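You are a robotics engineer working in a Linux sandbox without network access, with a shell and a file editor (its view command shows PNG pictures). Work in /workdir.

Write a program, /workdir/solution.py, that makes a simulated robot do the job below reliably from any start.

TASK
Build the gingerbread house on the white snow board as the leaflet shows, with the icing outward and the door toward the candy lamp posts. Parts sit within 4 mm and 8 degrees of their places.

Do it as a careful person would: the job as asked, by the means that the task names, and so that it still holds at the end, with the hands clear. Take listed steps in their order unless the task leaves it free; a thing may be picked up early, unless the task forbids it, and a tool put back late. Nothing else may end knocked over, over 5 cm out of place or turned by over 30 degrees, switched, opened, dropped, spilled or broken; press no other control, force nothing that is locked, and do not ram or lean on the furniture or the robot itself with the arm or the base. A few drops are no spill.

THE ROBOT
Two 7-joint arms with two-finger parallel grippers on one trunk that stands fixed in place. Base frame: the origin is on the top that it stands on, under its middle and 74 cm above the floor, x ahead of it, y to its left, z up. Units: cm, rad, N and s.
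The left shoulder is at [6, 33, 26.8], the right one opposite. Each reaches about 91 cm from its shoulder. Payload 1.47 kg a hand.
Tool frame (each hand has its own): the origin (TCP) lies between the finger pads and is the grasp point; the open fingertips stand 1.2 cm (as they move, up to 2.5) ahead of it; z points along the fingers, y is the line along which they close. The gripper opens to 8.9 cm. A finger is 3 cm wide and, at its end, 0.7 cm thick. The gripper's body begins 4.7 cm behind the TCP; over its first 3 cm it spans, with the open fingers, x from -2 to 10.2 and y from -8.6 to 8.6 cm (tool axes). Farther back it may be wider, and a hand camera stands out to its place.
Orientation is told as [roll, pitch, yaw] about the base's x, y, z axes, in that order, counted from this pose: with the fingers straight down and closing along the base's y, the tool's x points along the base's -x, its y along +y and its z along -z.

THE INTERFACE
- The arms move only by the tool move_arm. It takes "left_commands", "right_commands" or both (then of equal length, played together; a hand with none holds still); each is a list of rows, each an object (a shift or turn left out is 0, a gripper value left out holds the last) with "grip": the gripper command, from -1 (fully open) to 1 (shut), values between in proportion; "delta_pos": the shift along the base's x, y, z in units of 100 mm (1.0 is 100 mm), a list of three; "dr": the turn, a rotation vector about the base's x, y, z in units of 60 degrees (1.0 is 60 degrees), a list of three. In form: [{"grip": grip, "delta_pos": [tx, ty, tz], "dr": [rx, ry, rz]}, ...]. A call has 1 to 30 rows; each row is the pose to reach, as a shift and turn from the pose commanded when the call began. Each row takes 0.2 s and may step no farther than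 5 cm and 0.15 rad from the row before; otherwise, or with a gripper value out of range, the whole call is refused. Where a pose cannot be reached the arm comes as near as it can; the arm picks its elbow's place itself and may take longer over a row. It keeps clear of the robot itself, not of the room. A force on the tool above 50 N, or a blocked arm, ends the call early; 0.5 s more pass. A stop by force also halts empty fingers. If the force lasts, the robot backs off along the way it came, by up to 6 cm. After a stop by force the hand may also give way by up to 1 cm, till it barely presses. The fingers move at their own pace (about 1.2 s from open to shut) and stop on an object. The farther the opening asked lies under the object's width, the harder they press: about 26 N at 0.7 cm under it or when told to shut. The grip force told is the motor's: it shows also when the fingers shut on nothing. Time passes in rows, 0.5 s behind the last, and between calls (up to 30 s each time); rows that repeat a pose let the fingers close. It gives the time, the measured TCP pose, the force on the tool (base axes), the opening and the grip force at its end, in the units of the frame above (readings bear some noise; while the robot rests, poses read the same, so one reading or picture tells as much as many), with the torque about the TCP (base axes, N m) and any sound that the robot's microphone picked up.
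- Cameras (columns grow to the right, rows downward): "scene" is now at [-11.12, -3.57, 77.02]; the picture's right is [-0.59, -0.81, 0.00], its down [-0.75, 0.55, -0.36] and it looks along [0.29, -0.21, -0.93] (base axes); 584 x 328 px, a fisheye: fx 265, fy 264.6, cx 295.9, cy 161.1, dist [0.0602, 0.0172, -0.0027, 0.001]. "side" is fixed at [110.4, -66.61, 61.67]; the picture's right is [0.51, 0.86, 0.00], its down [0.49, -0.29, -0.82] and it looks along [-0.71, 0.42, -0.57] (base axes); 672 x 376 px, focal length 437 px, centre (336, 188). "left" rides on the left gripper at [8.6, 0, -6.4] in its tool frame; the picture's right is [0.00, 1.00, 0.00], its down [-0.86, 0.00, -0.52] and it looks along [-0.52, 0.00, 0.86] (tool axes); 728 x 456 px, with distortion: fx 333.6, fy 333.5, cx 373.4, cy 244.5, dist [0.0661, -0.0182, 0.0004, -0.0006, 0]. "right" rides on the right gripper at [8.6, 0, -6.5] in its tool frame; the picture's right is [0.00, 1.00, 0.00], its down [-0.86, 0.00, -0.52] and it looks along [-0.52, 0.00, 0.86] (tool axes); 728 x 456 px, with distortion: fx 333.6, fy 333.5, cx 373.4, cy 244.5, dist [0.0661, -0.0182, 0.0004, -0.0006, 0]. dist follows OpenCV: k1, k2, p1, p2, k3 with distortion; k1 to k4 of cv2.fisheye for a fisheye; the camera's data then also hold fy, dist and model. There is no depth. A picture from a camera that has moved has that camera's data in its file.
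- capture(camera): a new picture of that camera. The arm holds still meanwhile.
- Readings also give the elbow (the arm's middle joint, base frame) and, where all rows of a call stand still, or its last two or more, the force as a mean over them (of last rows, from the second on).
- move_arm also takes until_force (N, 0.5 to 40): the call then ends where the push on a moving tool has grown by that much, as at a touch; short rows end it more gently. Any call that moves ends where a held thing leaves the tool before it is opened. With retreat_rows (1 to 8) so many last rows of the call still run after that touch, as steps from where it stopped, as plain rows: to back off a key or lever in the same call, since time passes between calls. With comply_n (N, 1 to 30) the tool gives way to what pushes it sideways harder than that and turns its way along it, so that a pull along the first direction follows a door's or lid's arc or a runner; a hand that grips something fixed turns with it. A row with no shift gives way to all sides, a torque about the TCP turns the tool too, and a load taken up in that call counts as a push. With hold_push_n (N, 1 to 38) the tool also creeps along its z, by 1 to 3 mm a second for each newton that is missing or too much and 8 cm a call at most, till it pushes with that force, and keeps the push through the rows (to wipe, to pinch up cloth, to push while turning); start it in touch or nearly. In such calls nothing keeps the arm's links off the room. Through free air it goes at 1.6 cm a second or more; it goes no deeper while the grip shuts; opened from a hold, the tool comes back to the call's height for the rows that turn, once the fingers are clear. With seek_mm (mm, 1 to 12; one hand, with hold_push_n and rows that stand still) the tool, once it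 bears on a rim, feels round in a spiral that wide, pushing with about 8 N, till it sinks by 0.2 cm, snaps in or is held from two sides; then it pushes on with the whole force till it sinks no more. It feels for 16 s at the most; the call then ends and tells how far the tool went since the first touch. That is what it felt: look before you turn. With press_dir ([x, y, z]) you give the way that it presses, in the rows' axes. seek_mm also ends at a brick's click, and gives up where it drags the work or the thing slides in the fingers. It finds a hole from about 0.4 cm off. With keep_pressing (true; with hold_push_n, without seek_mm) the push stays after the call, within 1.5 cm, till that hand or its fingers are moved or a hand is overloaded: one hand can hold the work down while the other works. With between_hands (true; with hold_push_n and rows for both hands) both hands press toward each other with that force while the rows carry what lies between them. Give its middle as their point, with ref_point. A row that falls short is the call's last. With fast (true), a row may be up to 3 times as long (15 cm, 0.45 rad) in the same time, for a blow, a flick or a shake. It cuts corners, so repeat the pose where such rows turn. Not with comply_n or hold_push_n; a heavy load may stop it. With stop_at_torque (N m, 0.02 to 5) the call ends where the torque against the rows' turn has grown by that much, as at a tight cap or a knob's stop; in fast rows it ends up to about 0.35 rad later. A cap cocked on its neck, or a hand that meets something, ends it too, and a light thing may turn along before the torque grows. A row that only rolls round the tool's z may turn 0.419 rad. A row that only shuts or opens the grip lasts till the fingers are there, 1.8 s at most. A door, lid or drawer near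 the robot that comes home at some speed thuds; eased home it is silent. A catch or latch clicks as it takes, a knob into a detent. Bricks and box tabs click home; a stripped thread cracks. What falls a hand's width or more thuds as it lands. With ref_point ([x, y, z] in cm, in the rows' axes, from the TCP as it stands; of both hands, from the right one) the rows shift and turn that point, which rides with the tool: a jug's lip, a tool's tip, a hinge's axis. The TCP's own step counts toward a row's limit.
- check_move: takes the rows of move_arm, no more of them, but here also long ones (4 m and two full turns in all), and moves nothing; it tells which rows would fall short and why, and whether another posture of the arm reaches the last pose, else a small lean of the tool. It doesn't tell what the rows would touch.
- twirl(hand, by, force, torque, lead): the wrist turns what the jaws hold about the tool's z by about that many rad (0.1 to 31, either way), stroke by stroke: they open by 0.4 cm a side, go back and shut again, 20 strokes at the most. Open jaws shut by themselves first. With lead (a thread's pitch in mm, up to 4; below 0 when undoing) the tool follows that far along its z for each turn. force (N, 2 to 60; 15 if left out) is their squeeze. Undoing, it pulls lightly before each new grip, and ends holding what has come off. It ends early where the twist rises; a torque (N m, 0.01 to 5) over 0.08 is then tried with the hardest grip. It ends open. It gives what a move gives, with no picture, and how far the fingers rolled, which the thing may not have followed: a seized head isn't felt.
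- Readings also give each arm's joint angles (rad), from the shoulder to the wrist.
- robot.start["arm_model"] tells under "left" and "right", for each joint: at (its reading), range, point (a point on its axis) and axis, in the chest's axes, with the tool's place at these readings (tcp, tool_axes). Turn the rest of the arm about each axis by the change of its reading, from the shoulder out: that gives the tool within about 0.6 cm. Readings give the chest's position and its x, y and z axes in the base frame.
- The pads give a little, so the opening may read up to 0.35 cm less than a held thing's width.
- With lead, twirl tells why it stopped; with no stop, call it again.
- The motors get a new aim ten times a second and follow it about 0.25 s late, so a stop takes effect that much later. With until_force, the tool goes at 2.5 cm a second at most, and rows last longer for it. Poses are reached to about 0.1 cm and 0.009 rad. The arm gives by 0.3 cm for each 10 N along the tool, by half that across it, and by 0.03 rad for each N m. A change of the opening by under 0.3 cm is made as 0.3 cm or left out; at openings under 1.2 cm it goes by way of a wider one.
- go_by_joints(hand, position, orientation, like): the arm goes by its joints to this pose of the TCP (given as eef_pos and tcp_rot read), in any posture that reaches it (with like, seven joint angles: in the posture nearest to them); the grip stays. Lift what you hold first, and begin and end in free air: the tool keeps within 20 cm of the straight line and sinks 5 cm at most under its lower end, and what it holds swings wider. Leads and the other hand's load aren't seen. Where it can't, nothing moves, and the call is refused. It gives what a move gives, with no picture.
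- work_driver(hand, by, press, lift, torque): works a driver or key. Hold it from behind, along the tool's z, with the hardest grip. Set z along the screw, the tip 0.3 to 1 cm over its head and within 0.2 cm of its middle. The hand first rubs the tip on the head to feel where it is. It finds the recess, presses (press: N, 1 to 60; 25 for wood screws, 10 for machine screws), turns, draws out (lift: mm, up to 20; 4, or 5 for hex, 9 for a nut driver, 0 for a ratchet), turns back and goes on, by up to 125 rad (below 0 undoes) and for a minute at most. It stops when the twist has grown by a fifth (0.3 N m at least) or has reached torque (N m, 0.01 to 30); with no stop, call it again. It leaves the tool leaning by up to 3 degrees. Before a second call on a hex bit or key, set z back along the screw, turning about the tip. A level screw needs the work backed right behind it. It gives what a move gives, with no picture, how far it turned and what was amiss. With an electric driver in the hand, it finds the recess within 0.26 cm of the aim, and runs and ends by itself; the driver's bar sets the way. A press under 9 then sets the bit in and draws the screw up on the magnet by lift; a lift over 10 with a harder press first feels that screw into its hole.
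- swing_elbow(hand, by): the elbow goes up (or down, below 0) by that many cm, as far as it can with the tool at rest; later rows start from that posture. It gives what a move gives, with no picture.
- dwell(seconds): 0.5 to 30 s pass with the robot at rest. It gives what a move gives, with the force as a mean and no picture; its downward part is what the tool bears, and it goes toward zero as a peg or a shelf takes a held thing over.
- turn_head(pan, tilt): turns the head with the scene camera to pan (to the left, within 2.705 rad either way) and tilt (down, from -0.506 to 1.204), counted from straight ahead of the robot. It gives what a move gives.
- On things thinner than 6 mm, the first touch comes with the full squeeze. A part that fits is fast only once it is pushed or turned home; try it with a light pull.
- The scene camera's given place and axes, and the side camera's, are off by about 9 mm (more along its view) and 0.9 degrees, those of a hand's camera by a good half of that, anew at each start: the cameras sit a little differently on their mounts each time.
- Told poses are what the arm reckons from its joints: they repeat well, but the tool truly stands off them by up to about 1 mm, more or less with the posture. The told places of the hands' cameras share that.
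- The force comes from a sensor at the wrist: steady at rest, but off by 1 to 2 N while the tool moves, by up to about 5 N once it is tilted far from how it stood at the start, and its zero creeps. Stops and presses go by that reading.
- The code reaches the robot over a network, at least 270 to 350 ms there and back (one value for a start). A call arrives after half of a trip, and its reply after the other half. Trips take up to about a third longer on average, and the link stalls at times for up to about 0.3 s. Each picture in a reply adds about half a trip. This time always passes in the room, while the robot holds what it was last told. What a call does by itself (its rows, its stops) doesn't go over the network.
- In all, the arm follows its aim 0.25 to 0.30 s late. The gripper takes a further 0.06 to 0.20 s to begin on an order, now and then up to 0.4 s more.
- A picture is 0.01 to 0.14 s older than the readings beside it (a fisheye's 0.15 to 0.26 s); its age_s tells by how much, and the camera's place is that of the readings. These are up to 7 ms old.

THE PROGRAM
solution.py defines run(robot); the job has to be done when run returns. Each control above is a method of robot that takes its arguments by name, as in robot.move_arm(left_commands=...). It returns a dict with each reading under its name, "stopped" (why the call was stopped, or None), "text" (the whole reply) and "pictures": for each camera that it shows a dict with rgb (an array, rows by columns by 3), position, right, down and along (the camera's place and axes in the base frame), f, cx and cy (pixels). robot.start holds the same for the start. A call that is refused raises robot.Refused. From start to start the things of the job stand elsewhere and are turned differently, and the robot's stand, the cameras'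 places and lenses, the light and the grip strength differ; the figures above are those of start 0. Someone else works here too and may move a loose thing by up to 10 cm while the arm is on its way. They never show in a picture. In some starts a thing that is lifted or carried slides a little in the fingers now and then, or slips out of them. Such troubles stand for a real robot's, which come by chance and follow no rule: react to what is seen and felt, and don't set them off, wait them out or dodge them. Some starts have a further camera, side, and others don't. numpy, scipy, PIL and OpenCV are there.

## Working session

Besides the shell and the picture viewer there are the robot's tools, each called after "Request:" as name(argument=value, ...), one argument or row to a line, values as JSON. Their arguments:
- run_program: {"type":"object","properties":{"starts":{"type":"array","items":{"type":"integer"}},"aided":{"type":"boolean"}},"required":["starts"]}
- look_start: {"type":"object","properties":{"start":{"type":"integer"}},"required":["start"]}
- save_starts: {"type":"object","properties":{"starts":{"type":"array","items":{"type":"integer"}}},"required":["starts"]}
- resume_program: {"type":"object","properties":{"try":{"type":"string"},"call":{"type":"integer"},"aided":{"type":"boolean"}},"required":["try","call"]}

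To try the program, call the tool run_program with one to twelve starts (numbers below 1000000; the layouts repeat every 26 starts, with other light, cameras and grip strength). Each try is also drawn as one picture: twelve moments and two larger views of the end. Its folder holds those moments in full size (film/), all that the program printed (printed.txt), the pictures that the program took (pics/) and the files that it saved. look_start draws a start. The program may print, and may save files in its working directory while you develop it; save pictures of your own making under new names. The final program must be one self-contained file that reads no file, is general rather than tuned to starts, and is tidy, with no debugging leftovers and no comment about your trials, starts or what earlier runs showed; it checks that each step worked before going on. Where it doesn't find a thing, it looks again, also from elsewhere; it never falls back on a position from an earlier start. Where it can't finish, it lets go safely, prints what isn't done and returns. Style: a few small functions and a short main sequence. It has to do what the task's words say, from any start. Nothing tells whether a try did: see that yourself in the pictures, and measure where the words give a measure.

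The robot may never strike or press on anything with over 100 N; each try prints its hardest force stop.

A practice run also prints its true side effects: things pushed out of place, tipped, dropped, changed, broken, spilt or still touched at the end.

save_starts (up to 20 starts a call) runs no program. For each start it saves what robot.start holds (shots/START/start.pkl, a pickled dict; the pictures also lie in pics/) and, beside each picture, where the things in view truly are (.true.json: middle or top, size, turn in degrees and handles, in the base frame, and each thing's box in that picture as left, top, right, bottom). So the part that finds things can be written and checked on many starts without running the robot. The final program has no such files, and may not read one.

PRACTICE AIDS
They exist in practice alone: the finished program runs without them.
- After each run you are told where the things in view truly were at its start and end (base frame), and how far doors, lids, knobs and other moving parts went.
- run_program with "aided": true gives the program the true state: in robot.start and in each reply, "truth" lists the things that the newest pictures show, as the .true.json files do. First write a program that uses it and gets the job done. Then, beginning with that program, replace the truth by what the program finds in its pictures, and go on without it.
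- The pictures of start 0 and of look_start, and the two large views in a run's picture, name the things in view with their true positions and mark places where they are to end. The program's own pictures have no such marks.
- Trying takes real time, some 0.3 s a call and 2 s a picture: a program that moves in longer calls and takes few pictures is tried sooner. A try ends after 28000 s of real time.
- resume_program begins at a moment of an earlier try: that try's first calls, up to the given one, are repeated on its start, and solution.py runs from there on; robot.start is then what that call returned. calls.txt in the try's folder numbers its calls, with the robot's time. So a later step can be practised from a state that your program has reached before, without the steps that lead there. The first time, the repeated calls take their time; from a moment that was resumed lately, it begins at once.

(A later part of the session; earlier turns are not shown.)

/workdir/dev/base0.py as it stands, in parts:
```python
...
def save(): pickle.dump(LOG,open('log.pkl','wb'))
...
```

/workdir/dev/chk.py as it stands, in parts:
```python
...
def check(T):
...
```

```bash
cd /workdir/dev; cat > chk043.py <<'E'
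from chk import check
# board, window, door, side, side, roof, roof, stick, lamp, lamp, fir : x y z yaw
D={
600:"48.4 -18.7 1.2 -16;50.6 -11.0 6.7 163;47.5 -21.6 6.7 -17;54.1 -17.6 4.4 74;44.2 -14.9 4.4 -106;53.0 -17.6 10.7 -16;45.1 -15.1 10.7 164;49.1 -16.3 13.1 164;43.5 -25.4 4.0 -90;48.8 -27.0 4.0 69;54.0 -27.8 4.6 -17",
601:"49.0 -19.9 1.2 3;48.5 -12.0 6.7 -176;49.2 -22.9 6.7 3;54.0 -17.1 4.4 93;43.7 -17.7 4.4 -86;53.0 -17.2 10.7 3;44.7 -17.7 10.7 -177;48.8 -17.4 13.1 -177;46.6 -27.9 4.0 31;52.2 -27.6 4.0 -16;57.4 -26.7 4.6 4",
602:"49.1 -23.0 1.2 3;48.7 -15.1 6.7 -177;49.3 -25.9 6.7 3;54.2 -20.2 4.4 93;43.9 -20.8 4.4 -87;53.1 -20.3 10.7 3;44.9 -20.6 10.7 -177;49.0 -20.5 13.1 -177;46.7 -30.9 4.0 15;52.3 -30.6 4.0 149;57.5 -29.7 4.6 3",
603:"48.1 -18.1 1.2 9;47.0 -10.2 6.7 -171;48.6 -21.0 6.7 9;52.8 -14.8 4.4 99;42.7 -16.5 4.4 -81;51.9 -14.9 10.7 9;43.7 -16.2 10.7 -171;47.8 -15.6 13.1 -171;46.6 -26.2 4.0 -49;52.1 -25.4 4.0 29;57.2 -24.0 4.6 9",
604:"48.9 -25.3 1.2 -3;49.3 -17.3 6.7 177;48.8 -28.2 6.7 -3;43.9 -22.6 4.4 -93;54.2 -22.9 4.4 87;53.2 -22.9 10.7 -3;44.9 -22.5 10.7 177;49.1 -22.7 13.1 177;45.8 -33.0 4.0 117;51.4 -33.2 4.0 73;56.6 -32.8 4.6 -3",
605:"50.3 -18.7 1.2 -3;50.7 -10.7 6.7 177;50.2 -21.6 6.7 -3;55.6 -16.4 4.4 87;45.3 -16.1 4.4 -93;54.6 -16.3 10.7 -3;46.3 -15.9 10.7 177;50.4 -16.2 13.1 177;47.1 -26.3 4.0 -78;52.7 -26.6 4.0 -84;58.0 -26.2 4.6 -3",
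606:"47.6 -19.0 1.2 -14;49.6 -11.3 6.7 166;47.0 -21.9 6.7 -14;53.3 -17.8 4.4 76;43.3 -15.4 4.4 -104;44.3 -15.6 10.7 166;52.3 -17.6 10.7 166;48.2 -16.7 13.1 166;43.1 -25.9 4.0 -105;48.5 -27.3 4.0 125;53.7 -27.9 4.6 -13",
607:"48.2 -18.9 1.2 3;47.8 -11.0 6.7 -177;48.4 -21.9 6.7 3;53.2 -16.1 4.4 93;42.9 -16.8 4.4 -87;52.2 -16.2 10.7 3;43.9 -16.5 10.7 -177;48.1 -16.4 13.1 -177;45.8 -26.9 4.0 -15;51.4 -26.6 4.0 -76;56.6 -25.7 4.6 3",
608:"49.9 -20.2 1.2 -9;51.2 -12.4 6.7 171;49.5 -23.1 6.7 -9;55.4 -18.6 4.4 81;45.3 -17.0 4.4 -99;54.4 -18.5 10.7 -9;46.2 -17.1 10.7 171;50.3 -17.8 13.1 171;45.9 -27.5 4.0 139;51.5 -28.4 4.0 174;56.7 -28.5 4.6 -10",
609:"52.0 -18.9 1.2 0;51.9 -10.9 6.7 -179;52.0 -21.9 6.7 1;57.1 -16.3 4.4 91;46.7 -16.5 4.4 -90;56.1 -16.4 10.7 1;47.8 -16.4 10.7 -179;52.0 -16.4 13.1 -179;49.2 -26.7 4.0 90;54.8 -26.7 4.0 -95;60.0 -26.1 4.6 0",
610:"50.2 -21.2 1.2 -1;50.4 -13.2 6.7 179;50.1 -24.1 6.7 -1;55.4 -18.7 4.4 89;45.1 -18.7 4.4 -91;54.4 -18.7 10.7 -1;46.1 -18.5 10.7 179;50.3 -18.6 13.1 179;47.2 -28.9 4.0 -98;52.8 -29.1 4.0 7;58.0 -28.5 4.6 -1",
611:"47.5 -17.4 1.2 -2;47.8 -9.6 6.7 177;47.4 -20.5 6.7 -3;52.8 -15.2 4.4 88;42.5 -14.7 4.4 -92;51.7 -15.2 10.7 -2;43.5 -14.8 10.7 178;47.6 -15.0 13.1 178;44.4 -25.1 4.0 122;50.0 -25.4 4.0 -69;55.2 -25.0 4.6 -2",
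}
N=['snow','window gable','door gable','side wall','side wall','gingerbread roof','gingerbread roof','stick','lamp','lamp','fir']
def go(D):
  for k,s in D.items():
    T=[dict(name=n,centre=v[:3],yaw=v[3]) for n,v in zip(N,[[float(x) for x in p.split()] for p in s.split(';')])]
    print(k,check(T))
if __name__=='__main__': go(D)
E
python3 chk043.py; ls ../runs/043_start608 ../runs/043_start608/film; cat ../runs/043_start608/printed.txt
```

```text
600 1mm/1 1mm/1 1mm/0 1mm/0 2mm/0 1mm/0 0mm/0 1mm/0 1mm/0 1mm/1
601 1mm/1 1mm/0 0mm/0 0mm/1 0mm/0 1mm/0 1mm/0 1mm/0 1mm/0 0mm/1
602 0mm/0 1mm/0 1mm/0 1mm/0 0mm/0 1mm/0 0mm/0 0mm/0 0mm/0 1mm/0
603 2mm/0 0mm/0 0mm/0 1mm/0 1mm/0 1mm/0 1mm/0 0mm/0 1mm/0 1mm/0
604 1mm/0 1mm/0 2mm/0 1mm/0 1mm/0 1mm/0 1mm/0 1mm/0 1mm/0 1mm/0
605 1mm/0 1mm/0 1mm/0 2mm/0 1mm/0 1mm/0 0mm/0 0mm/0 0mm/0 1mm/0
606 1mm/0 1mm/0 1mm/0 1mm/0 1mm/0 1mm/0 1mm/0 1mm/0 1mm/0 1mm/1
607 0mm/0 1mm/0 0mm/0 1mm/0 0mm/0 1mm/0 0mm/0 1mm/0 1mm/0 0mm/0
608 1mm/0 1mm/0 1mm/0 1mm/0 1mm/0 0mm/0 1mm/0 1mm/0 0mm/0 1mm/1
609 1mm/1 1mm/1 1mm/1 2mm/0 0mm/1 1mm/1 0mm/1 0mm/0 0mm/0 0mm/0
610 1mm/0 1mm/0 1mm/0 1mm/0 1mm/0 1mm/0 1mm/0 1mm/0 1mm/0 1mm/0
611 1mm/1 2mm/1 1mm/0 1mm/0 2mm/0 1mm/0 1mm/0 1mm/0 0mm/0 1mm/0
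../runs/043_start608:
calls.txt
film
film.png
pics
printed.txt
solution.py

../runs/043_start608/film:
00_0s.png
01_59s.png
02_105s.png
03_152s.png
04_218s.png
05_307s.png
06_427s.png
07_602s.png
08_830s.png
09_974s.png
10_1141s.png
11_1328s.png
right roof: stopped in row 5 (right hand): the held thing left the tool; the commanded pose is now the measured one
right roof: stopped in row 6 (right hand): the held thing left the tool; the commanded pose is now the measured one
The house is built.
```

View /workdir/runs/043_start608/film.png

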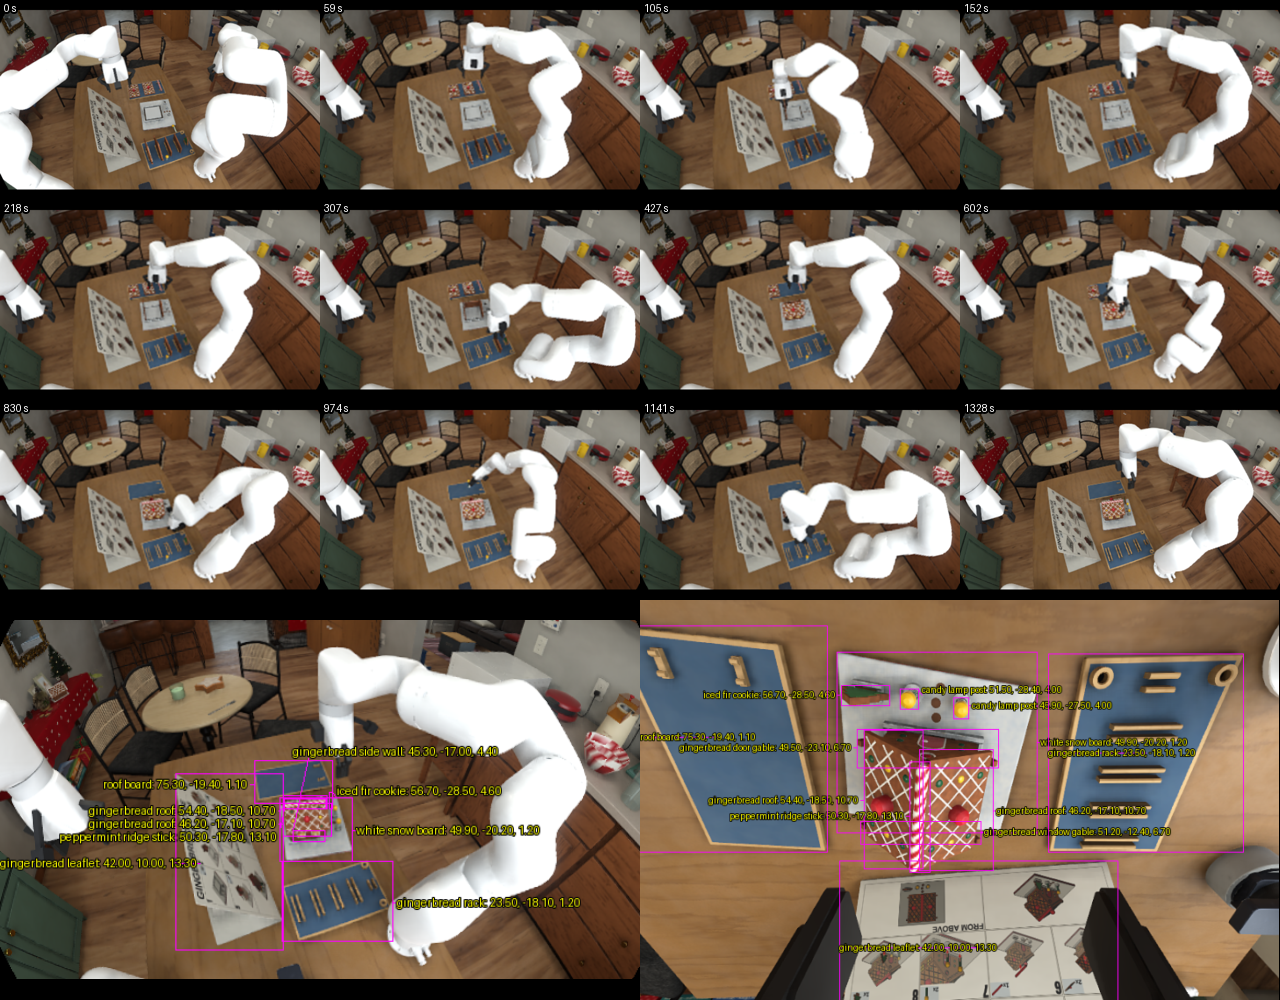

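```bash
cd /workdir/runs; head -c 1500 043_start608/calls.txt; echo; for d in 043_start6*; do echo "== $d $(wc -l < $d/calls.txt)"; grep -n -i -E "thud|sound|left the tool|crack|heard|blocked|refus" $d/calls.txt | cut -c1-220; done; cmp 043_start600/solution.py ../solution.py && echo same
```

```text
1 6.2 s move_arm
2 8.8 s move_arm
3 11.4 s go_by_joints
4 12.6 s move_arm
5 15.6 s move_arm
6 15.9 s capture
7 18.9 s move_arm
8 19.3 s capture
9 22.4 s move_arm
10 22.8 s capture
11 26.9 s move_arm
12 27.2 s capture
13 30.8 s move_arm
14 31.1 s capture
15 35.3 s move_arm
16 35.6 s capture
17 38.9 s move_arm
18 39.3 s capture
19 59.5 s move_arm
20 63.0 s move_arm
21 65.1 s go_by_joints
22 67.3 s move_arm
23 67.8 s check_move
24 72.8 s move_arm
25 77.7 s move_arm
26 79.2 s move_arm
27 79.6 s capture
28 83.0 s move_arm
29 83.4 s capture
30 87.7 s move_arm
31 89.3 s move_arm
32 91.7 s move_arm
33 96.7 s move_arm
34 100.7 s move_arm
35 101.0 s capture
36 104.6 s move_arm
37 106.9 s move_arm
38 108.3 s move_arm
39 109.8 s move_arm
40 110.2 s capture
41 112.0 s move_arm
42 114.6 s move_arm
43 117.9 s move_arm
44 120.3 s move_arm
45 121.8 s move_arm
46 124.1 s move_arm
47 126.2 s move_arm
48 127.9 s move_arm
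49 130.3 s move_arm
50 132.8 s move_arm
51 134.7 s move_arm
52 138.7 s move_arm
53 139.1 s capture
54 143.6 s move_arm
55 144.0 s capture
56 148.6 s move_arm
57 149.0 s capture
58 152.3 s move_arm
59 154.2 s go_by_joints
60 156.4 s move_arm
61 156.8 s check_move
62 161.4 s move_arm
63 161.8 s capture
64 165.2 s move_arm
65 165.6 s capture
66 169.9 s move_arm
67 171.4 s move_arm
68 173.8 s move_arm
69 178.2 s move_arm
70 178.6 s capture
71 182.3 s move_arm
72 184.8 s move_arm
73 186.8 s move_arm
74 188.1 s move_arm
75 189.7 s move_arm
76 190.1 s capture
77 191.7 s move_arm
78 194
== 043_start600 351
== 043_start601 331
== 043_start602 346
== 043_start603 394
== 043_start604 331
== 043_start605 329
== 043_start606 360
== 043_start607 332
== 043_start608 538
== 043_start609 326
== 043_start610 334
== 043_start611 447
same
```

```bash
cd /workdir/runs; python3 - <<'E'
import glob,os
for d in sorted(glob.glob('043_start6*')):
    L=[l.split() for l in open(d+'/calls.txt')]
    s=''.join({'move_arm':'m','capture':'C','check_move':'k','go_by_joints':'j'}[l[3]] for l in L)
    import re
    print(d,[(m.start()+1,L[m.start()][1],m.group().count('C')) for m in re.finditer(r'(m{1,3}C){6,}',s)])
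E
ls 043_start608/pics | head -8; ls 043_start608/pics | wc -l
```

```text
043_start600 [(4, '12.6', 7), (155, '379.2', 9)]
043_start601 [(4, '12.3', 7)]
043_start602 [(4, '12.2', 7)]
043_start603 [(4, '12.2', 7), (229, '514.8', 10), (272, '625.8', 7)]
043_start604 [(4, '12.0', 7)]
043_start605 [(4, '12.2', 7)]
043_start606 [(4, '12.1', 7)]
043_start607 [(4, '12.4', 7)]
043_start608 [(4, '12.6', 7), (195, '462.0', 7), (225, '542.6', 14), (307, '745.9', 10), (351, '854.5', 7), (370, '904.7', 7), (404, '992.8', 7)]
043_start609 [(4, '12.0', 7)]
043_start610 [(4, '12.0', 7)]
043_start611 [(4, '12.2', 7), (227, '510.1', 10), (274, '629.1', 7), (293, '682.4', 7), (327, '768.1', 7)]
000_left.json
000_left.png
000_right.json
000_right.png
000_scene.json
000_scene.png
000_side.json
000_side.png
284
```

```bash
cd /workdir/runs/043_start608; sed -n '180,260p' calls.txt | tr '\n' ';' | cut -c1-1800; echo; ls pics/*right.png | sed -n '40,85p' | tr '\n' ' '
```

```text
180 427.5 s capture;181 432.0 s move_arm;182 432.4 s capture;183 437.0 s move_arm;184 438.7 s move_arm;185 439.2 s check_move;186 444.2 s move_arm;187 445.8 s move_arm;188 446.1 s capture;189 449.3 s move_arm;190 449.7 s capture;191 453.9 s move_arm;192 455.7 s move_arm;193 458.0 s move_arm;194 459.9 s move_arm;195 462.0 s move_arm;196 467.1 s move_arm;197 469.3 s move_arm;198 469.8 s capture;199 472.8 s move_arm;200 473.2 s capture;201 476.4 s move_arm;202 476.8 s capture;203 480.9 s move_arm;204 481.3 s capture;205 484.9 s move_arm;206 485.3 s capture;207 489.5 s move_arm;208 489.9 s capture;209 493.2 s move_arm;210 493.8 s capture;211 511.0 s move_arm;212 514.5 s move_arm;213 516.8 s go_by_joints;214 518.7 s move_arm;215 519.2 s check_move;216 524.2 s move_arm;217 525.7 s move_arm;218 526.1 s capture;219 529.2 s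 move_arm;220 529.7 s capture;221 534.0 s move_arm;222 535.8 s move_arm;223 538.1 s move_arm;224 540.2 s move_arm;225 542.6 s move_arm;226 547.5 s move_arm;227 549.7 s move_arm;228 550.0 s capture;229 553.1 s move_arm;230 553.5 s capture;231 556.7 s move_arm;232 557.1 s capture;233 561.3 s move_arm;234 561.7 s capture;235 565.3 s move_arm;236 565.6 s capture;237 569.8 s move_arm;238 570.1 s capture;239 573.6 s move_arm;240 574.0 s capture;241 579.1 s move_arm;242 582.5 s move_arm;243 582.9 s capture;244 585.9 s move_arm;245 586.2 s capture;246 589.2 s move_arm;247 589.6 s capture;248 593.7 s move_arm;249 594.1 s capture;250 597.6 s move_arm;251 598.0 s capture;252 602.3 s move_arm;253 602.8 s capture;254 606.1 s move_arm;255 606.5 s capture;256 634.5 s move_arm;257 638.5 s move_arm;258 641.2 s go_by_joints;259 643.1 s move_arm;260 643.6 s check_move;

pics/204_right.png pics/213_right.png pics/216_right.png pics/218_right.png pics/224_right.png pics/226_right.png pics/235_right.png pics/237_right.png pics/240_right.png pics/242_right.png pics/244_right.png pics/246_right.png pics/248_right.png pics/257_right.png pics/259_right.png pics/268_right.png pics/270_right.png pics/272_right.png pics/274_right.png pics/276_right.png pics/279_right.png pics/281_right.png pics/284_right.png pics/286_right.png pics/288_right.png pics/290_right.png pics/292_right.png pics/295_right.png pics/297_right.png pics/306_right.png pics/308_right.png pics/315_right.png pics/318_right.png pics/327_right.png pics/329_right.png pics/331_right.png pics/337_right.png pics/339_right.png pics/345_right.png pics/348_right.png pics/356_right.png pics/358_right.png pics/360_right.png pics/364_right.png pics/366_right.png pics/368_right.png 
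```

```bash
cd /workdir/runs/043_start608; python3 - <<'E'
import glob
from PIL import Image, ImageDraw
L=[l.split() for l in open('calls.txt')]
caps=[(int(l[0]),l[1]) for l in L if l[3]=='capture']
P=sorted(glob.glob('pics/*_right.png'))[1:]
print(len(caps),len(P))
want=[190,198,200,210,220,228,230,240,243,255]
ims=[(c,p) for c,p in zip(caps,P) if c[0] in want]
W=Image.new('RGB',(4*400,3*251))
for i,(c,p) in enumerate(ims):
    im=Image.open(p).convert('RGB').resize((400,251)); ImageDraw.Draw(im).text((4,4),f'call {c[0]} {c[1]}s',fill=(255,255,0)); W.paste(im,(i%4*400,i//4*251))
W.save('/workdir/dev/m608.png')
E
```

```text
138 138
```

View /workdir/dev/m608.png

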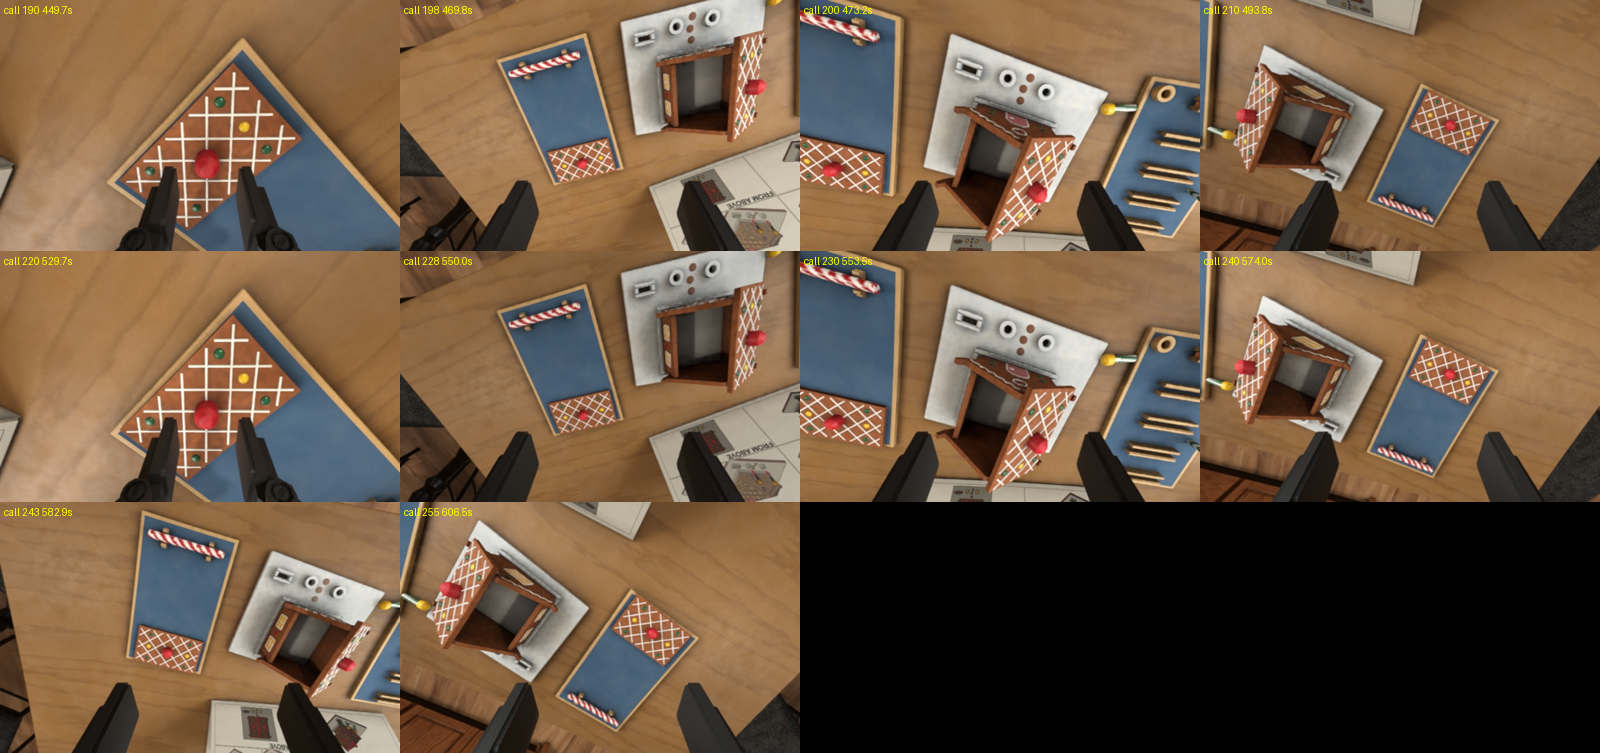

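Request:
run_program(
  starts=[612,613,614,615,616,617,618,619,620,621,622,623],
  aided=false,
)

```text
start 612: the program ran to its end; ended at 790 s after 327 calls; force stops 0; side effects: none; picture: runs/044_start612/film.png
truly, at the start (base frame, cm): white snow board middle [48.6, -19.8, 1.2], turned -8.0 degrees; gingerbread window gable middle [24.4, -7.1, 6.5], turned -1.0 degrees; gingerbread door gable middle [24.3, -12.7, 6.5], turned -1.0 degrees; gingerbread side wall middle [24.2, -18.3, 4.2], turned -1.0 degrees; gingerbread side wall middle [24.1, -23.9, 4.2], turned -1.0 degrees; gingerbread roof middle [72.5, -8.6, 2.3], turned 90.0 degrees; gingerbread roof middle [72.5, -20.2, 2.3], turned 90.0 degrees; peppermint ridge stick middle [72.5, -29.2, 2.3], turned 90.0 degrees; candy lamp post middle [15.8, -18.1, 3.8], turned 155.0 degrees; candy lamp post middle [31.9, -26.1, 3.8], turned -175.0 degrees; iced fir cookie middle [24.0, -29.5, 4.4], turned -1.0 degrees; gingerbread leaflet middle [47.5, 12.2, 13.3], turned 10.0 degrees; gingerbread rack middle [24.2, -18.3, 1.2], turned -1.0 degrees
truly, at the end (base frame, cm): white snow board middle [48.6, -19.8, 1.2], turned -8.0 degrees; gingerbread window gable middle [49.7, -11.9, 6.7], turned 172.0 degrees; gingerbread door gable middle [48.1, -22.7, 6.7], turned -8.0 degrees; gingerbread side wall middle [54.0, -17.9, 4.4], turned 82.0 degrees; gingerbread side wall middle [43.8, -16.7, 4.4], turned -98.0 degrees; gingerbread roof middle [53.0, -17.8, 10.7], turned -8.0 degrees; gingerbread roof middle [44.8, -16.7, 10.7], turned 172.0 degrees; peppermint ridge stick middle [48.9, -17.3, 13.1], turned 172.0 degrees; candy lamp post middle [44.7, -27.1, 4.0], turned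 23.0 degrees; candy lamp post middle [50.2, -27.9, 4.0], turned 114.0 degrees; iced fir cookie middle [55.5, -28.0, 4.6], turned -8.0 degrees; gingerbread rack middle [24.2, -18.3, 1.2], turned -1.0 degrees; roof board middle [72.5, -18.0, 1.1], turned 0.0 degrees; gingerbread leaflet middle [47.5, 12.2, 13.3], turned 10.0 degrees
The house is built.

start 613: the program ran to its end; ended at 1409 s after 557 calls; force stops 0; side effects: none; picture: runs/044_start613/film.png
truly, at the start (base frame, cm): white snow board middle [49.3, -17.2, 1.2], turned 18.0 degrees; gingerbread window gable middle [23.5, -6.8, 6.5], turned 0.0 degrees; gingerbread door gable middle [23.5, -12.4, 6.5], turned 0.0 degrees; gingerbread side wall middle [23.5, -18.0, 4.2], turned 0.0 degrees; gingerbread side wall middle [23.5, -23.6, 4.2], turned 0.0 degrees; gingerbread roof middle [76.0, -10.3, 2.3], turned 85.0 degrees; gingerbread roof middle [75.0, -21.9, 2.3], turned 85.0 degrees; peppermint ridge stick middle [74.3, -30.8, 2.3], turned 85.0 degrees; candy lamp post middle [12.2, -23.9, 0.7], turned -88.0 degrees; candy lamp post middle [34.8, -23.0, 0.7], turned -97.0 degrees; iced fir cookie middle [23.5, -29.2, 4.4], turned 0.0 degrees; gingerbread leaflet middle [42.7, 11.2, 13.3], turned 6.0 degrees; gingerbread rack middle [23.5, -18.0, 1.2], turned 0.0 degrees; roof board middle [75.2, -19.7, 1.1], turned -5.0 degrees
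truly, at the end (base frame, cm): white snow board middle [49.3, -17.2, 1.2], turned 18.0 degrees; gingerbread window gable middle [46.8, -9.7, 6.7], turned -162.0 degrees; gingerbread door gable middle [50.3, -20.1, 6.7], turned 18.0 degrees; gingerbread side wall middle [53.4, -13.3, 4.4], turned 109.0 degrees; gingerbread side wall middle [43.7, -16.4, 4.4], turned -72.0 degrees; gingerbread roof middle [52.4, -13.5, 10.7], turned 18.0 degrees; gingerbread roof middle [44.6, -16.2, 10.7], turned -162.0 degrees; peppermint ridge stick middle [48.5, -14.9, 13.1], turned -162.0 degrees; candy lamp post middle [49.1, -25.5, 4.0], turned 177.0 degrees; candy lamp post middle [54.4, -23.7, 4.0], turned -159.0 degrees; iced fir cookie middle [59.2, -21.5, 4.6], turned 18.0 degrees; gingerbread rack middle [23.5, -18.0, 1.2], turned 0.0 degrees; gingerbread leaflet middle [42.7, 11.2, 13.3], turned 6.0 degrees; roof board middle [75.2, -19.7, 1.1], turned -5.0 degrees
The house is built.

start 614: the program ran to its end; ended at 803 s after 332 calls; force stops 0; side effects: none; picture: runs/044_start614/film.png
truly, at the start (base frame, cm): white snow board middle [48.3, -17.3, 1.2], turned -5.0 degrees; gingerbread window gable middle [23.5, -6.8, 6.5], turned 0.0 degrees; gingerbread door gable middle [23.5, -12.4, 6.5], turned 0.0 degrees; gingerbread side wall middle [23.5, -18.0, 4.2], turned 0.0 degrees; gingerbread side wall middle [23.5, -23.6, 4.2], turned 0.0 degrees; gingerbread roof middle [72.7, -8.8, 2.3], turned 91.0 degrees; gingerbread roof middle [72.8, -20.4, 2.3], turned 91.0 degrees; peppermint ridge stick middle [72.9, -29.4, 2.3], turned 91.0 degrees; candy lamp post middle [14.1, -20.2, 2.8], turned -137.0 degrees; candy lamp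 post middle [31.7, -24.5, 3.8], turned -127.0 degrees; iced fir cookie middle [23.5, -29.2, 4.4], turned 0.0 degrees; gingerbread leaflet middle [45.2, 12.1, 13.3], turned 0.0 degrees; gingerbread rack middle [23.5, -18.0, 1.2], turned 0.0 degrees; roof board middle [72.8, -18.2, 1.1], turned 1.0 degrees
truly, at the end (base frame, cm): white snow board middle [48.1, -17.2, 1.2], turned -6.0 degrees; gingerbread window gable middle [48.9, -9.4, 6.7], turned 174.0 degrees; gingerbread door gable middle [47.8, -20.2, 6.7], turned -5.0 degrees; gingerbread side wall middle [53.5, -15.3, 4.4], turned 85.0 degrees; gingerbread side wall middle [43.2, -14.3, 4.4], turned -95.0 degrees; gingerbread roof middle [44.3, -14.4, 10.7], turned 174.0 degrees; gingerbread roof middle [52.5, -15.0, 10.7], turned -6.0 degrees; peppermint ridge stick middle [48.4, -14.8, 13.1], turned 174.0 degrees; candy lamp post middle [44.5, -24.7, 4.0], turned 76.0 degrees; candy lamp post middle [50.1, -25.3, 4.0], turned 130.0 degrees; iced fir cookie middle [55.4, -25.2, 4.6], turned -5.0 degrees; gingerbread rack middle [23.5, -18.0, 1.2], turned 0.0 degrees; gingerbread leaflet middle [45.2, 12.1, 13.3], turned 0.0 degrees; roof board middle [72.8, -18.2, 1.1], turned 1.0 degrees
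The house is built.

start 615: the program ran to its end; ended at 788 s after 330 calls; force stops 0; side effects: none; picture: runs/044_start615/film.png
truly, at the start (base frame, cm): white snow board middle [50.6, -22.2, 1.2], turned -1.0 degrees; gingerbread window gable middle [23.5, -6.8, 6.5], turned 0.0 degrees; gingerbread door gable middle [23.5, -12.4, 6.5], turned 0.0 degrees; gingerbread side wall middle [23.5, -18.0, 4.2], turned 0.0 degrees; gingerbread side wall middle [23.5, -23.6, 4.2], turned 0.0 degrees; gingerbread roof middle [72.5, -8.6, 2.3], turned 90.0 degrees; gingerbread roof middle [72.5, -20.2, 2.3], turned 90.0 degrees; peppermint ridge stick middle [72.5, -29.2, 2.3], turned 90.0 degrees; candy lamp post middle [17.4, -20.8, 3.8], turned -100.0 degrees; candy lamp post middle [34.0, -19.1, 2.8], turned -148.0 degrees; iced fir cookie middle [23.5, -29.2, 4.4], turned 0.0 degrees; gingerbread leaflet middle [50.4, 11.7, 13.3], turned 5.0 degrees; gingerbread rack middle [23.5, -18.0, 1.2], turned 0.0 degrees
truly, at the end (base frame, cm): white snow board middle [50.6, -22.2, 1.2], turned -1.0 degrees; gingerbread window gable middle [50.7, -14.2, 6.7], turned 179.0 degrees; gingerbread door gable middle [50.6, -25.2, 6.7], turned -1.0 degrees; gingerbread side wall middle [55.8, -19.8, 4.4], turned 89.0 degrees; gingerbread side wall middle [45.5, -19.7, 4.4], turned -90.0 degrees; gingerbread roof middle [54.8, -19.7, 10.7], turned -1.0 degrees; gingerbread roof middle [46.5, -19.6, 10.7], turned 179.0 degrees; peppermint ridge stick middle [50.6, -19.7, 13.1], turned 179.0 degrees; candy lamp post middle [47.7, -30.0, 4.0], turned 121.0 degrees; candy lamp post middle [53.3, -30.0, 4.0], turned 77.0 degrees; iced fir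 cookie middle [58.5, -29.5, 4.6], turned 0.0 degrees; gingerbread rack middle [23.5, -18.0, 1.2], turned 0.0 degrees; roof board middle [72.5, -18.0, 1.1], turned 0.0 degrees; gingerbread leaflet middle [50.4, 11.7, 13.3], turned 5.0 degrees
The house is built.

start 616: the program ran to its end; ended at 796 s after 331 calls; force stops 0; side effects: none; picture: runs/044_start616/film.png
truly, at the start (base frame, cm): white snow board middle [47.8, -19.9, 1.2], turned 7.0 degrees; gingerbread window gable middle [23.6, -6.7, 6.5], turned 1.0 degrees; gingerbread door gable middle [23.7, -12.3, 6.5], turned 1.0 degrees; gingerbread side wall middle [23.7, -17.9, 4.2], turned 1.0 degrees; gingerbread side wall middle [23.8, -23.5, 4.2], turned 1.0 degrees; gingerbread roof middle [73.7, -9.4, 2.3], turned 90.0 degrees; gingerbread roof middle [73.8, -21.0, 2.3], turned 90.0 degrees; peppermint ridge stick middle [73.8, -30.0, 2.3], turned 90.0 degrees; candy lamp post middle [19.7, -33.3, 2.8], turned 72.0 degrees; candy lamp post middle [31.5, -23.4, 3.8], turned 117.0 degrees; iced fir cookie middle [23.9, -29.1, 4.4], turned 1.0 degrees; gingerbread leaflet middle [48.7, 10.0, 13.3], turned -4.0 degrees; gingerbread rack middle [23.7, -17.9, 1.2], turned 1.0 degrees; roof board middle [73.8, -18.8, 1.1], turned 0.0 degrees
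truly, at the end (base frame, cm): white snow board middle [47.8, -19.9, 1.2], turned 7.0 degrees; gingerbread window gable middle [46.8, -12.0, 6.7], turned -173.0 degrees; gingerbread door gable middle [48.2, -22.8, 6.7], turned 7.0 degrees; gingerbread side wall middle [52.6, -16.8, 4.4], turned 97.0 degrees; gingerbread side wall middle [42.4, -18.1, 4.4], turned -83.0 degrees; gingerbread roof middle [51.6, -17.0, 10.7], turned 7.0 degrees; gingerbread roof middle [43.4, -17.9, 10.7], turned -173.0 degrees; peppermint ridge stick middle [47.5, -17.4, 13.1], turned -173.0 degrees; candy lamp post middle [46.0, -28.0, 4.0], turned 32.0 degrees; candy lamp post middle [51.5, -27.3, 4.0], turned -19.0 degrees; iced fir cookie middle [56.7, -26.1, 4.6], turned 7.0 degrees; gingerbread rack middle [23.7, -17.9, 1.2], turned 1.0 degrees; gingerbread leaflet middle [48.7, 10.0, 13.3], turned -4.0 degrees; roof board middle [73.8, -18.8, 1.1], turned 0.0 degrees
The house is built.

start 617: the program ran to its end; ended at 763 s after 327 calls; force stops 0; side effects: none; picture: runs/044_start617/film.png
truly, at the start (base frame, cm): white snow board middle [47.7, -23.8, 1.2], turned 2.0 degrees; gingerbread window gable middle [25.0, -7.6, 6.5], turned -4.0 degrees; gingerbread door gable middle [24.6, -13.2, 6.5], turned -4.0 degrees; gingerbread side wall middle [24.3, -18.8, 4.2], turned -4.0 degrees; gingerbread side wall middle [23.9, -24.4, 4.2], turned -4.0 degrees; gingerbread roof middle [72.5, -8.6, 2.3], turned 90.0 degrees; gingerbread roof middle [72.5, -20.2, 2.3], turned 90.0 degrees; peppermint ridge stick middle [72.5, -29.2, 2.3], turned 90.0 degrees; candy lamp post middle [17.4, -20.9, 3.8], turned 114.0 degrees; candy lamp post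 middle [28.5, -21.9, 3.8], turned 145.0 degrees; iced fir cookie middle [23.5, -30.0, 4.4], turned -4.0 degrees; gingerbread leaflet middle [41.7, 11.9, 13.3], turned 13.0 degrees; gingerbread rack middle [24.3, -18.8, 1.2], turned -4.0 degrees; roof board middle [72.5, -18.0, 1.1], turned 0.0 degrees
truly, at the end (base frame, cm): white snow board middle [47.6, -23.8, 1.2], turned 1.0 degrees; gingerbread window gable middle [47.5, -15.9, 6.7], turned -179.0 degrees; gingerbread door gable middle [47.7, -26.8, 6.7], turned 2.0 degrees; gingerbread side wall middle [52.7, -21.2, 4.4], turned 91.0 degrees; gingerbread side wall middle [42.4, -21.6, 4.4], turned -89.0 degrees; gingerbread roof middle [51.7, -21.2, 10.7], turned 1.0 degrees; gingerbread roof middle [43.4, -21.4, 10.7], turned -179.0 degrees; peppermint ridge stick middle [47.6, -21.3, 13.1], turned -179.0 degrees; candy lamp post middle [45.0, -31.7, 4.0], turned -16.0 degrees; candy lamp post middle [50.6, -31.6, 4.0], turned 52.0 degrees; iced fir cookie middle [55.8, -30.8, 4.6], turned 1.0 degrees; gingerbread rack middle [24.3, -18.8, 1.2], turned -4.0 degrees; gingerbread leaflet middle [41.7, 11.9, 13.3], turned 13.0 degrees; roof board middle [72.5, -18.0, 1.1], turned 0.0 degrees
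The house is built.

start 618: the program ran to its end; ended at 811 s after 336 calls; force stops 0; side effects: none; picture: runs/044_start618/film.png
truly, at the start (base frame, cm): white snow board middle [49.4, -20.7, 1.2], turned 3.0 degrees; gingerbread window gable middle [23.5, -6.8, 6.5], turned 0.0 degrees; gingerbread door gable middle [23.5, -12.4, 6.5], turned 0.0 degrees; gingerbread side wall middle [23.5, -18.0, 4.2], turned 0.0 degrees; gingerbread side wall middle [23.5, -23.6, 4.2], turned 0.0 degrees; gingerbread roof middle [74.7, -8.9, 2.3], turned 91.0 degrees; gingerbread roof middle [75.0, -20.5, 2.3], turned 91.0 degrees; peppermint ridge stick middle [75.2, -29.5, 2.3], turned 91.0 degrees; candy lamp post middle [15.7, -17.9, 3.8], turned -73.0 degrees; candy lamp post middle [33.4, -21.4, 2.8], turned 175.0 degrees; iced fir cookie middle [23.5, -29.2, 4.4], turned 0.0 degrees; gingerbread leaflet middle [45.0, 10.1, 13.3], turned 5.0 degrees; roof board middle [74.9, -18.3, 1.1], turned 1.0 degrees; gingerbread rack middle [23.5, -18.0, 1.2], turned 0.0 degrees
truly, at the end (base frame, cm): white snow board middle [49.3, -20.7, 1.2], turned 2.0 degrees; gingerbread window gable middle [48.9, -12.7, 6.7], turned -177.0 degrees; gingerbread door gable middle [49.4, -23.7, 6.7], turned 2.0 degrees; gingerbread side wall middle [54.3, -18.1, 4.4], turned 92.0 degrees; gingerbread side wall middle [44.1, -18.5, 4.4], turned -88.0 degrees; gingerbread roof middle [53.3, -18.0, 10.7], turned 3.0 degrees; gingerbread roof middle [45.0, -18.3, 10.7], turned -177.0 degrees; peppermint ridge stick middle [49.2, -18.2, 13.1], turned -177.0 degrees; candy lamp post middle [46.7, -28.6, 4.0], turned 137.0 degrees; candy lamp post middle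 [52.4, -28.4, 4.0], turned 15.0 degrees; iced fir cookie middle [57.6, -27.6, 4.6], turned 3.0 degrees; gingerbread rack middle [23.5, -18.0, 1.2], turned 0.0 degrees; gingerbread leaflet middle [45.0, 10.1, 13.3], turned 5.0 degrees; roof board middle [74.9, -18.3, 1.1], turned 1.0 degrees
The house is built.

start 619: the program ran to its end; ended at 755 s after 323 calls; force stops 0; side effects: none; picture: runs/044_start619/film.png
truly, at the start (base frame, cm): white snow board middle [48.7, -24.9, 1.2], turned 2.0 degrees; gingerbread window gable middle [23.8, -7.6, 6.5], turned 0.0 degrees; gingerbread door gable middle [23.8, -13.2, 6.5], turned 0.0 degrees; gingerbread side wall middle [23.8, -18.8, 4.2], turned 0.0 degrees; gingerbread side wall middle [23.8, -24.4, 4.2], turned 0.0 degrees; gingerbread roof middle [80.7, -4.7, 2.3], turned -152.0 degrees; gingerbread roof middle [72.5, -20.2, 2.3], turned 90.0 degrees; peppermint ridge stick middle [72.5, -29.2, 2.3], turned 90.0 degrees; candy lamp post middle [21.7, -33.1, 2.8], turned 126.0 degrees; candy lamp post middle [32.2, -19.0, 3.8], turned 72.0 degrees; iced fir cookie middle [23.8, -30.0, 4.4], turned 0.0 degrees; gingerbread leaflet middle [40.5, 11.1, 13.3], turned 0.0 degrees; gingerbread rack middle [23.8, -18.8, 1.2], turned 0.0 degrees
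truly, at the end (base frame, cm): white snow board middle [48.6, -24.8, 1.2], turned 1.0 degrees; gingerbread window gable middle [48.4, -16.9, 6.7], turned -179.0 degrees; gingerbread door gable middle [48.7, -27.8, 6.7], turned 2.0 degrees; gingerbread side wall middle [43.4, -22.5, 4.4], turned -88.0 degrees; gingerbread side wall middle [53.6, -22.1, 4.4], turned 92.0 degrees; gingerbread roof middle [52.7, -22.2, 10.7], turned -179.0 degrees; gingerbread roof middle [44.4, -22.4, 10.7], turned -179.0 degrees; peppermint ridge stick middle [48.5, -22.2, 13.1], turned -179.0 degrees; candy lamp post middle [46.0, -32.7, 4.0], turned 111.0 degrees; candy lamp post middle [51.6, -32.6, 4.0], turned -50.0 degrees; iced fir cookie middle [56.8, -31.8, 4.6], turned 1.0 degrees; gingerbread rack middle [23.8, -18.8, 1.2], turned 0.0 degrees; gingerbread leaflet middle [40.5, 11.1, 13.3], turned 0.0 degrees; roof board middle [72.5, -18.0, 1.1], turned 0.0 degrees
The house is built.

start 620: the program ran to its end; ended at 785 s after 328 calls; force stops 0; side effects: none; picture: runs/044_start620/film.png
truly, at the start (base frame, cm): white snow board middle [46.9, -17.3, 1.2], turned -2.0 degrees; gingerbread window gable middle [24.6, -7.0, 6.5], turned 0.0 degrees; gingerbread door gable middle [24.6, -12.6, 6.5], turned 0.0 degrees; gingerbread side wall middle [24.6, -18.2, 4.2], turned 0.0 degrees; gingerbread side wall middle [24.6, -23.8, 4.2], turned 0.0 degrees; gingerbread roof middle [72.5, -8.6, 2.3], turned 90.0 degrees; gingerbread roof middle [72.5, -20.2, 2.3], turned 90.0 degrees; peppermint ridge stick middle [72.5, -29.2, 2.3], turned 90.0 degrees; candy lamp post middle [13.7, -18.1, 2.8], turned -96.0 degrees; candy lamp post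 middle [29.8, -27.3, 3.8], turned -36.0 degrees; iced fir cookie middle [24.6, -29.4, 4.4], turned 0.0 degrees; gingerbread leaflet middle [50.7, 12.1, 13.3], turned -3.0 degrees; gingerbread rack middle [24.6, -18.2, 1.2], turned 0.0 degrees; roof board middle [72.5, -18.0, 1.1], turned 0.0 degrees
truly, at the end (base frame, cm): white snow board middle [46.9, -17.3, 1.2], turned -2.0 degrees; gingerbread window gable middle [47.2, -9.3, 6.7], turned 178.0 degrees; gingerbread door gable middle [46.8, -20.2, 6.7], turned -2.0 degrees; gingerbread side wall middle [52.1, -14.8, 4.4], turned 88.0 degrees; gingerbread side wall middle [41.9, -14.6, 4.4], turned -92.0 degrees; gingerbread roof middle [51.1, -14.8, 10.7], turned -2.0 degrees; gingerbread roof middle [42.9, -14.6, 10.7], turned 178.0 degrees; peppermint ridge stick middle [47.0, -14.6, 13.1], turned 178.0 degrees; candy lamp post middle [43.8, -25.0, 4.0], turned 102.0 degrees; candy lamp post middle [49.4, -25.2, 4.0], turned -157.0 degrees; iced fir cookie middle [54.7, -24.7, 4.6], turned -2.0 degrees; gingerbread rack middle [24.6, -18.2, 1.2], turned 0.0 degrees; roof board middle [72.5, -18.0, 1.1], turned 0.0 degrees; gingerbread leaflet middle [50.7, 12.1, 13.3], turned -3.0 degrees
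The house is built.

start 621: the program ran to its end; ended at 1204 s after 404 calls; force stops 0; side effects: none; picture: runs/044_start621/film.png
truly, at the start (base frame, cm): white snow board middle [47.8, -19.2, 1.2], turned -16.0 degrees; gingerbread window gable middle [23.5, -6.8, 6.5], turned 0.0 degrees; gingerbread door gable middle [23.5, -12.4, 6.5], turned 0.0 degrees; gingerbread side wall middle [23.5, -18.0, 4.2], turned 0.0 degrees; gingerbread side wall middle [23.5, -23.6, 4.2], turned 0.0 degrees; gingerbread roof middle [75.8, -9.9, 2.3], turned 85.0 degrees; gingerbread roof middle [74.8, -21.5, 2.3], turned 85.0 degrees; peppermint ridge stick middle [73.9, -30.4, 2.3], turned 85.0 degrees; candy lamp post middle [11.0, -24.2, 2.8], turned -53.0 degrees; candy lamp post middle [29.3, -26.8, 3.8], turned -14.0 degrees; iced fir cookie middle [23.5, -29.2, 4.4], turned 0.0 degrees; gingerbread leaflet middle [46.9, 10.6, 13.3], turned 1.0 degrees; gingerbread rack middle [23.5, -18.0, 1.2], turned 0.0 degrees
truly, at the end (base frame, cm): white snow board middle [47.8, -19.2, 1.2], turned -16.0 degrees; gingerbread window gable middle [50.0, -11.6, 6.7], turned 164.0 degrees; gingerbread door gable middle [31.1, -15.7, 6.5], turned -4.0 degrees; gingerbread side wall middle [23.5, -18.0, 4.2], turned 0.0 degrees; gingerbread side wall middle [23.5, -23.6, 4.2], turned 0.0 degrees; gingerbread roof middle [75.8, -9.9, 2.3], turned 85.0 degrees; gingerbread roof middle [74.8, -21.5, 2.3], turned 85.0 degrees; peppermint ridge stick middle [73.9, -30.4, 2.3], turned 85.0 degrees; candy lamp post middle [11.0, -24.2, 2.8], turned -53.0 degrees; candy lamp post middle [29.3, -26.8, 3.8], turned -14.0 degrees; iced fir cookie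 middle [23.5, -29.2, 4.4], turned 0.0 degrees; gingerbread rack middle [23.5, -18.0, 1.2], turned 0.0 degrees; gingerbread leaflet middle [46.9, 10.6, 13.3], turned 1.0 degrees; roof board middle [75.0, -19.3, 1.1], turned -5.0 degrees
door gable: stopped in row 11 (right hand): the held thing left the tool; the commanded pose is now the measured one
door gable: no part for it is within reach
door gable: no part for it is within reach
door gable: no part for it is within reach
door gable: no part for it is within reach
door gable: no part for it is within reach
door gable: no part for it is within reach
door gable: no part for it is within reach
Not done: door gable, right wall, left wall, left roof, right roof, ridge stick, right lamp post, left lamp post, fir

start 622: the program ran to its end; ended at 1234 s after 512 calls; force stops 0; side effects: none; picture: runs/044_start622/film.png
truly, at the start (base frame, cm): white snow board middle [51.3, -20.4, 1.2], turned -3.0 degrees; gingerbread window gable middle [23.5, -6.8, 6.5], turned 0.0 degrees; gingerbread door gable middle [23.5, -12.4, 6.5], turned 0.0 degrees; gingerbread side wall middle [23.5, -18.0, 4.2], turned 0.0 degrees; gingerbread side wall middle [23.5, -23.6, 4.2], turned 0.0 degrees; gingerbread roof middle [76.2, -9.6, 2.3], turned 86.0 degrees; gingerbread roof middle [75.4, -21.2, 2.3], turned 86.0 degrees; peppermint ridge stick middle [74.7, -30.2, 2.3], turned 86.0 degrees; candy lamp post middle [12.0, -18.3, 2.8], turned 75.0 degrees; candy lamp post middle [34.8, -24.9, 0.7], turned 88.0 degrees; iced fir cookie middle [23.5, -29.2, 4.4], turned 0.0 degrees; gingerbread leaflet middle [37.6, 9.9, 13.3], turned -1.0 degrees; gingerbread rack middle [23.5, -18.0, 1.2],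 turned 0.0 degrees
truly, at the end (base frame, cm): white snow board middle [51.1, -20.4, 1.2], turned -4.0 degrees; gingerbread window gable middle [51.6, -12.4, 6.7], turned 176.0 degrees; gingerbread door gable middle [50.9, -23.3, 6.7], turned -3.0 degrees; gingerbread side wall middle [56.4, -18.1, 4.4], turned 86.0 degrees; gingerbread side wall middle [46.0, -17.6, 4.4], turned -94.0 degrees; gingerbread roof middle [55.4, -18.2, 10.7], turned -4.0 degrees; gingerbread roof middle [47.2, -17.6, 10.7], turned 176.0 degrees; peppermint ridge stick middle [51.3, -17.9, 13.1], turned 177.0 degrees; candy lamp post middle [47.8, -28.0, 4.0], turned -85.0 degrees; candy lamp post middle [53.4, -28.4, 4.0], turned -121.0 degrees; iced fir cookie middle [58.6, -28.1, 4.6], turned -4.0 degrees; gingerbread rack middle [23.5, -18.0, 1.2], turned 0.0 degrees; gingerbread leaflet middle [37.6, 9.9, 13.3], turned -1.0 degrees; roof board middle [75.6, -19.0, 1.1], turned -4.0 degrees
right roof: a part has moved
right roof: stopped in row 6 (right hand): the held thing left the tool; the commanded pose is now the measured one
The house is built.

start 623: the program ran to its end; ended at 835 s after 348 calls; force stops 0; side effects: none; picture: runs/044_start623/film.png
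truly, at the start (base frame, cm): white snow board middle [48.3, -21.8, 1.2], turned 5.0 degrees; gingerbread window gable middle [23.5, -6.8, 6.5], turned 0.0 degrees; gingerbread door gable middle [23.5, -12.4, 6.5], turned 0.0 degrees; gingerbread side wall middle [23.5, -18.0, 4.2], turned 0.0 degrees; gingerbread side wall middle [23.5, -23.6, 4.2], turned 0.0 degrees; gingerbread roof middle [72.5, -8.6, 2.3], turned 90.0 degrees; gingerbread roof middle [72.5, -20.2, 2.3], turned 90.0 degrees; peppermint ridge stick middle [72.5, -29.2, 2.3], turned 90.0 degrees; candy lamp post middle [14.0, -15.5, 2.8], turned -122.0 degrees; candy lamp post middle [30.1, -29.8, 3.8], turned 0.0 degrees; iced fir cookie middle [23.5, -29.2, 4.4], turned 0.0 degrees; gingerbread leaflet middle [41.6, 11.8, 13.3], turned -8.0 degrees; gingerbread rack middle [23.5, -18.0, 1.2], turned 0.0 degrees; roof board middle [72.5, -18.0, 1.1], turned 0.0 degrees
truly, at the end (base frame, cm): white snow board middle [48.4, -21.8, 1.2], turned 5.0 degrees; gingerbread window gable middle [47.7, -13.8, 6.7], turned -175.0 degrees; gingerbread door gable middle [48.6, -24.7, 6.7], turned 5.0 degrees; gingerbread side wall middle [53.3, -18.8, 4.4], turned 95.0 degrees; gingerbread side wall middle [43.0, -19.7, 4.4], turned -85.0 degrees; gingerbread roof middle [52.3, -18.8, 10.7], turned 5.0 degrees; gingerbread roof middle [44.1, -19.6, 10.7], turned -175.0 degrees; peppermint ridge stick middle [48.2, -19.3, 13.1], turned -175.0 degrees; candy lamp post middle [46.3, -29.8, 4.0], turned 103.0 degrees; candy lamp post middle [51.8, -29.4, 4.0], turned -46.0 degrees; iced fir cookie middle [57.0, -28.3, 4.6], turned 5.0 degrees; gingerbread rack middle [23.5, -18.0, 1.2], turned 0.0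 degrees; gingerbread leaflet middle [41.6, 11.8, 13.3], turned -8.0 degrees; roof board middle [72.5, -18.0, 1.1], turned 0.0 degrees
The house is built.
```

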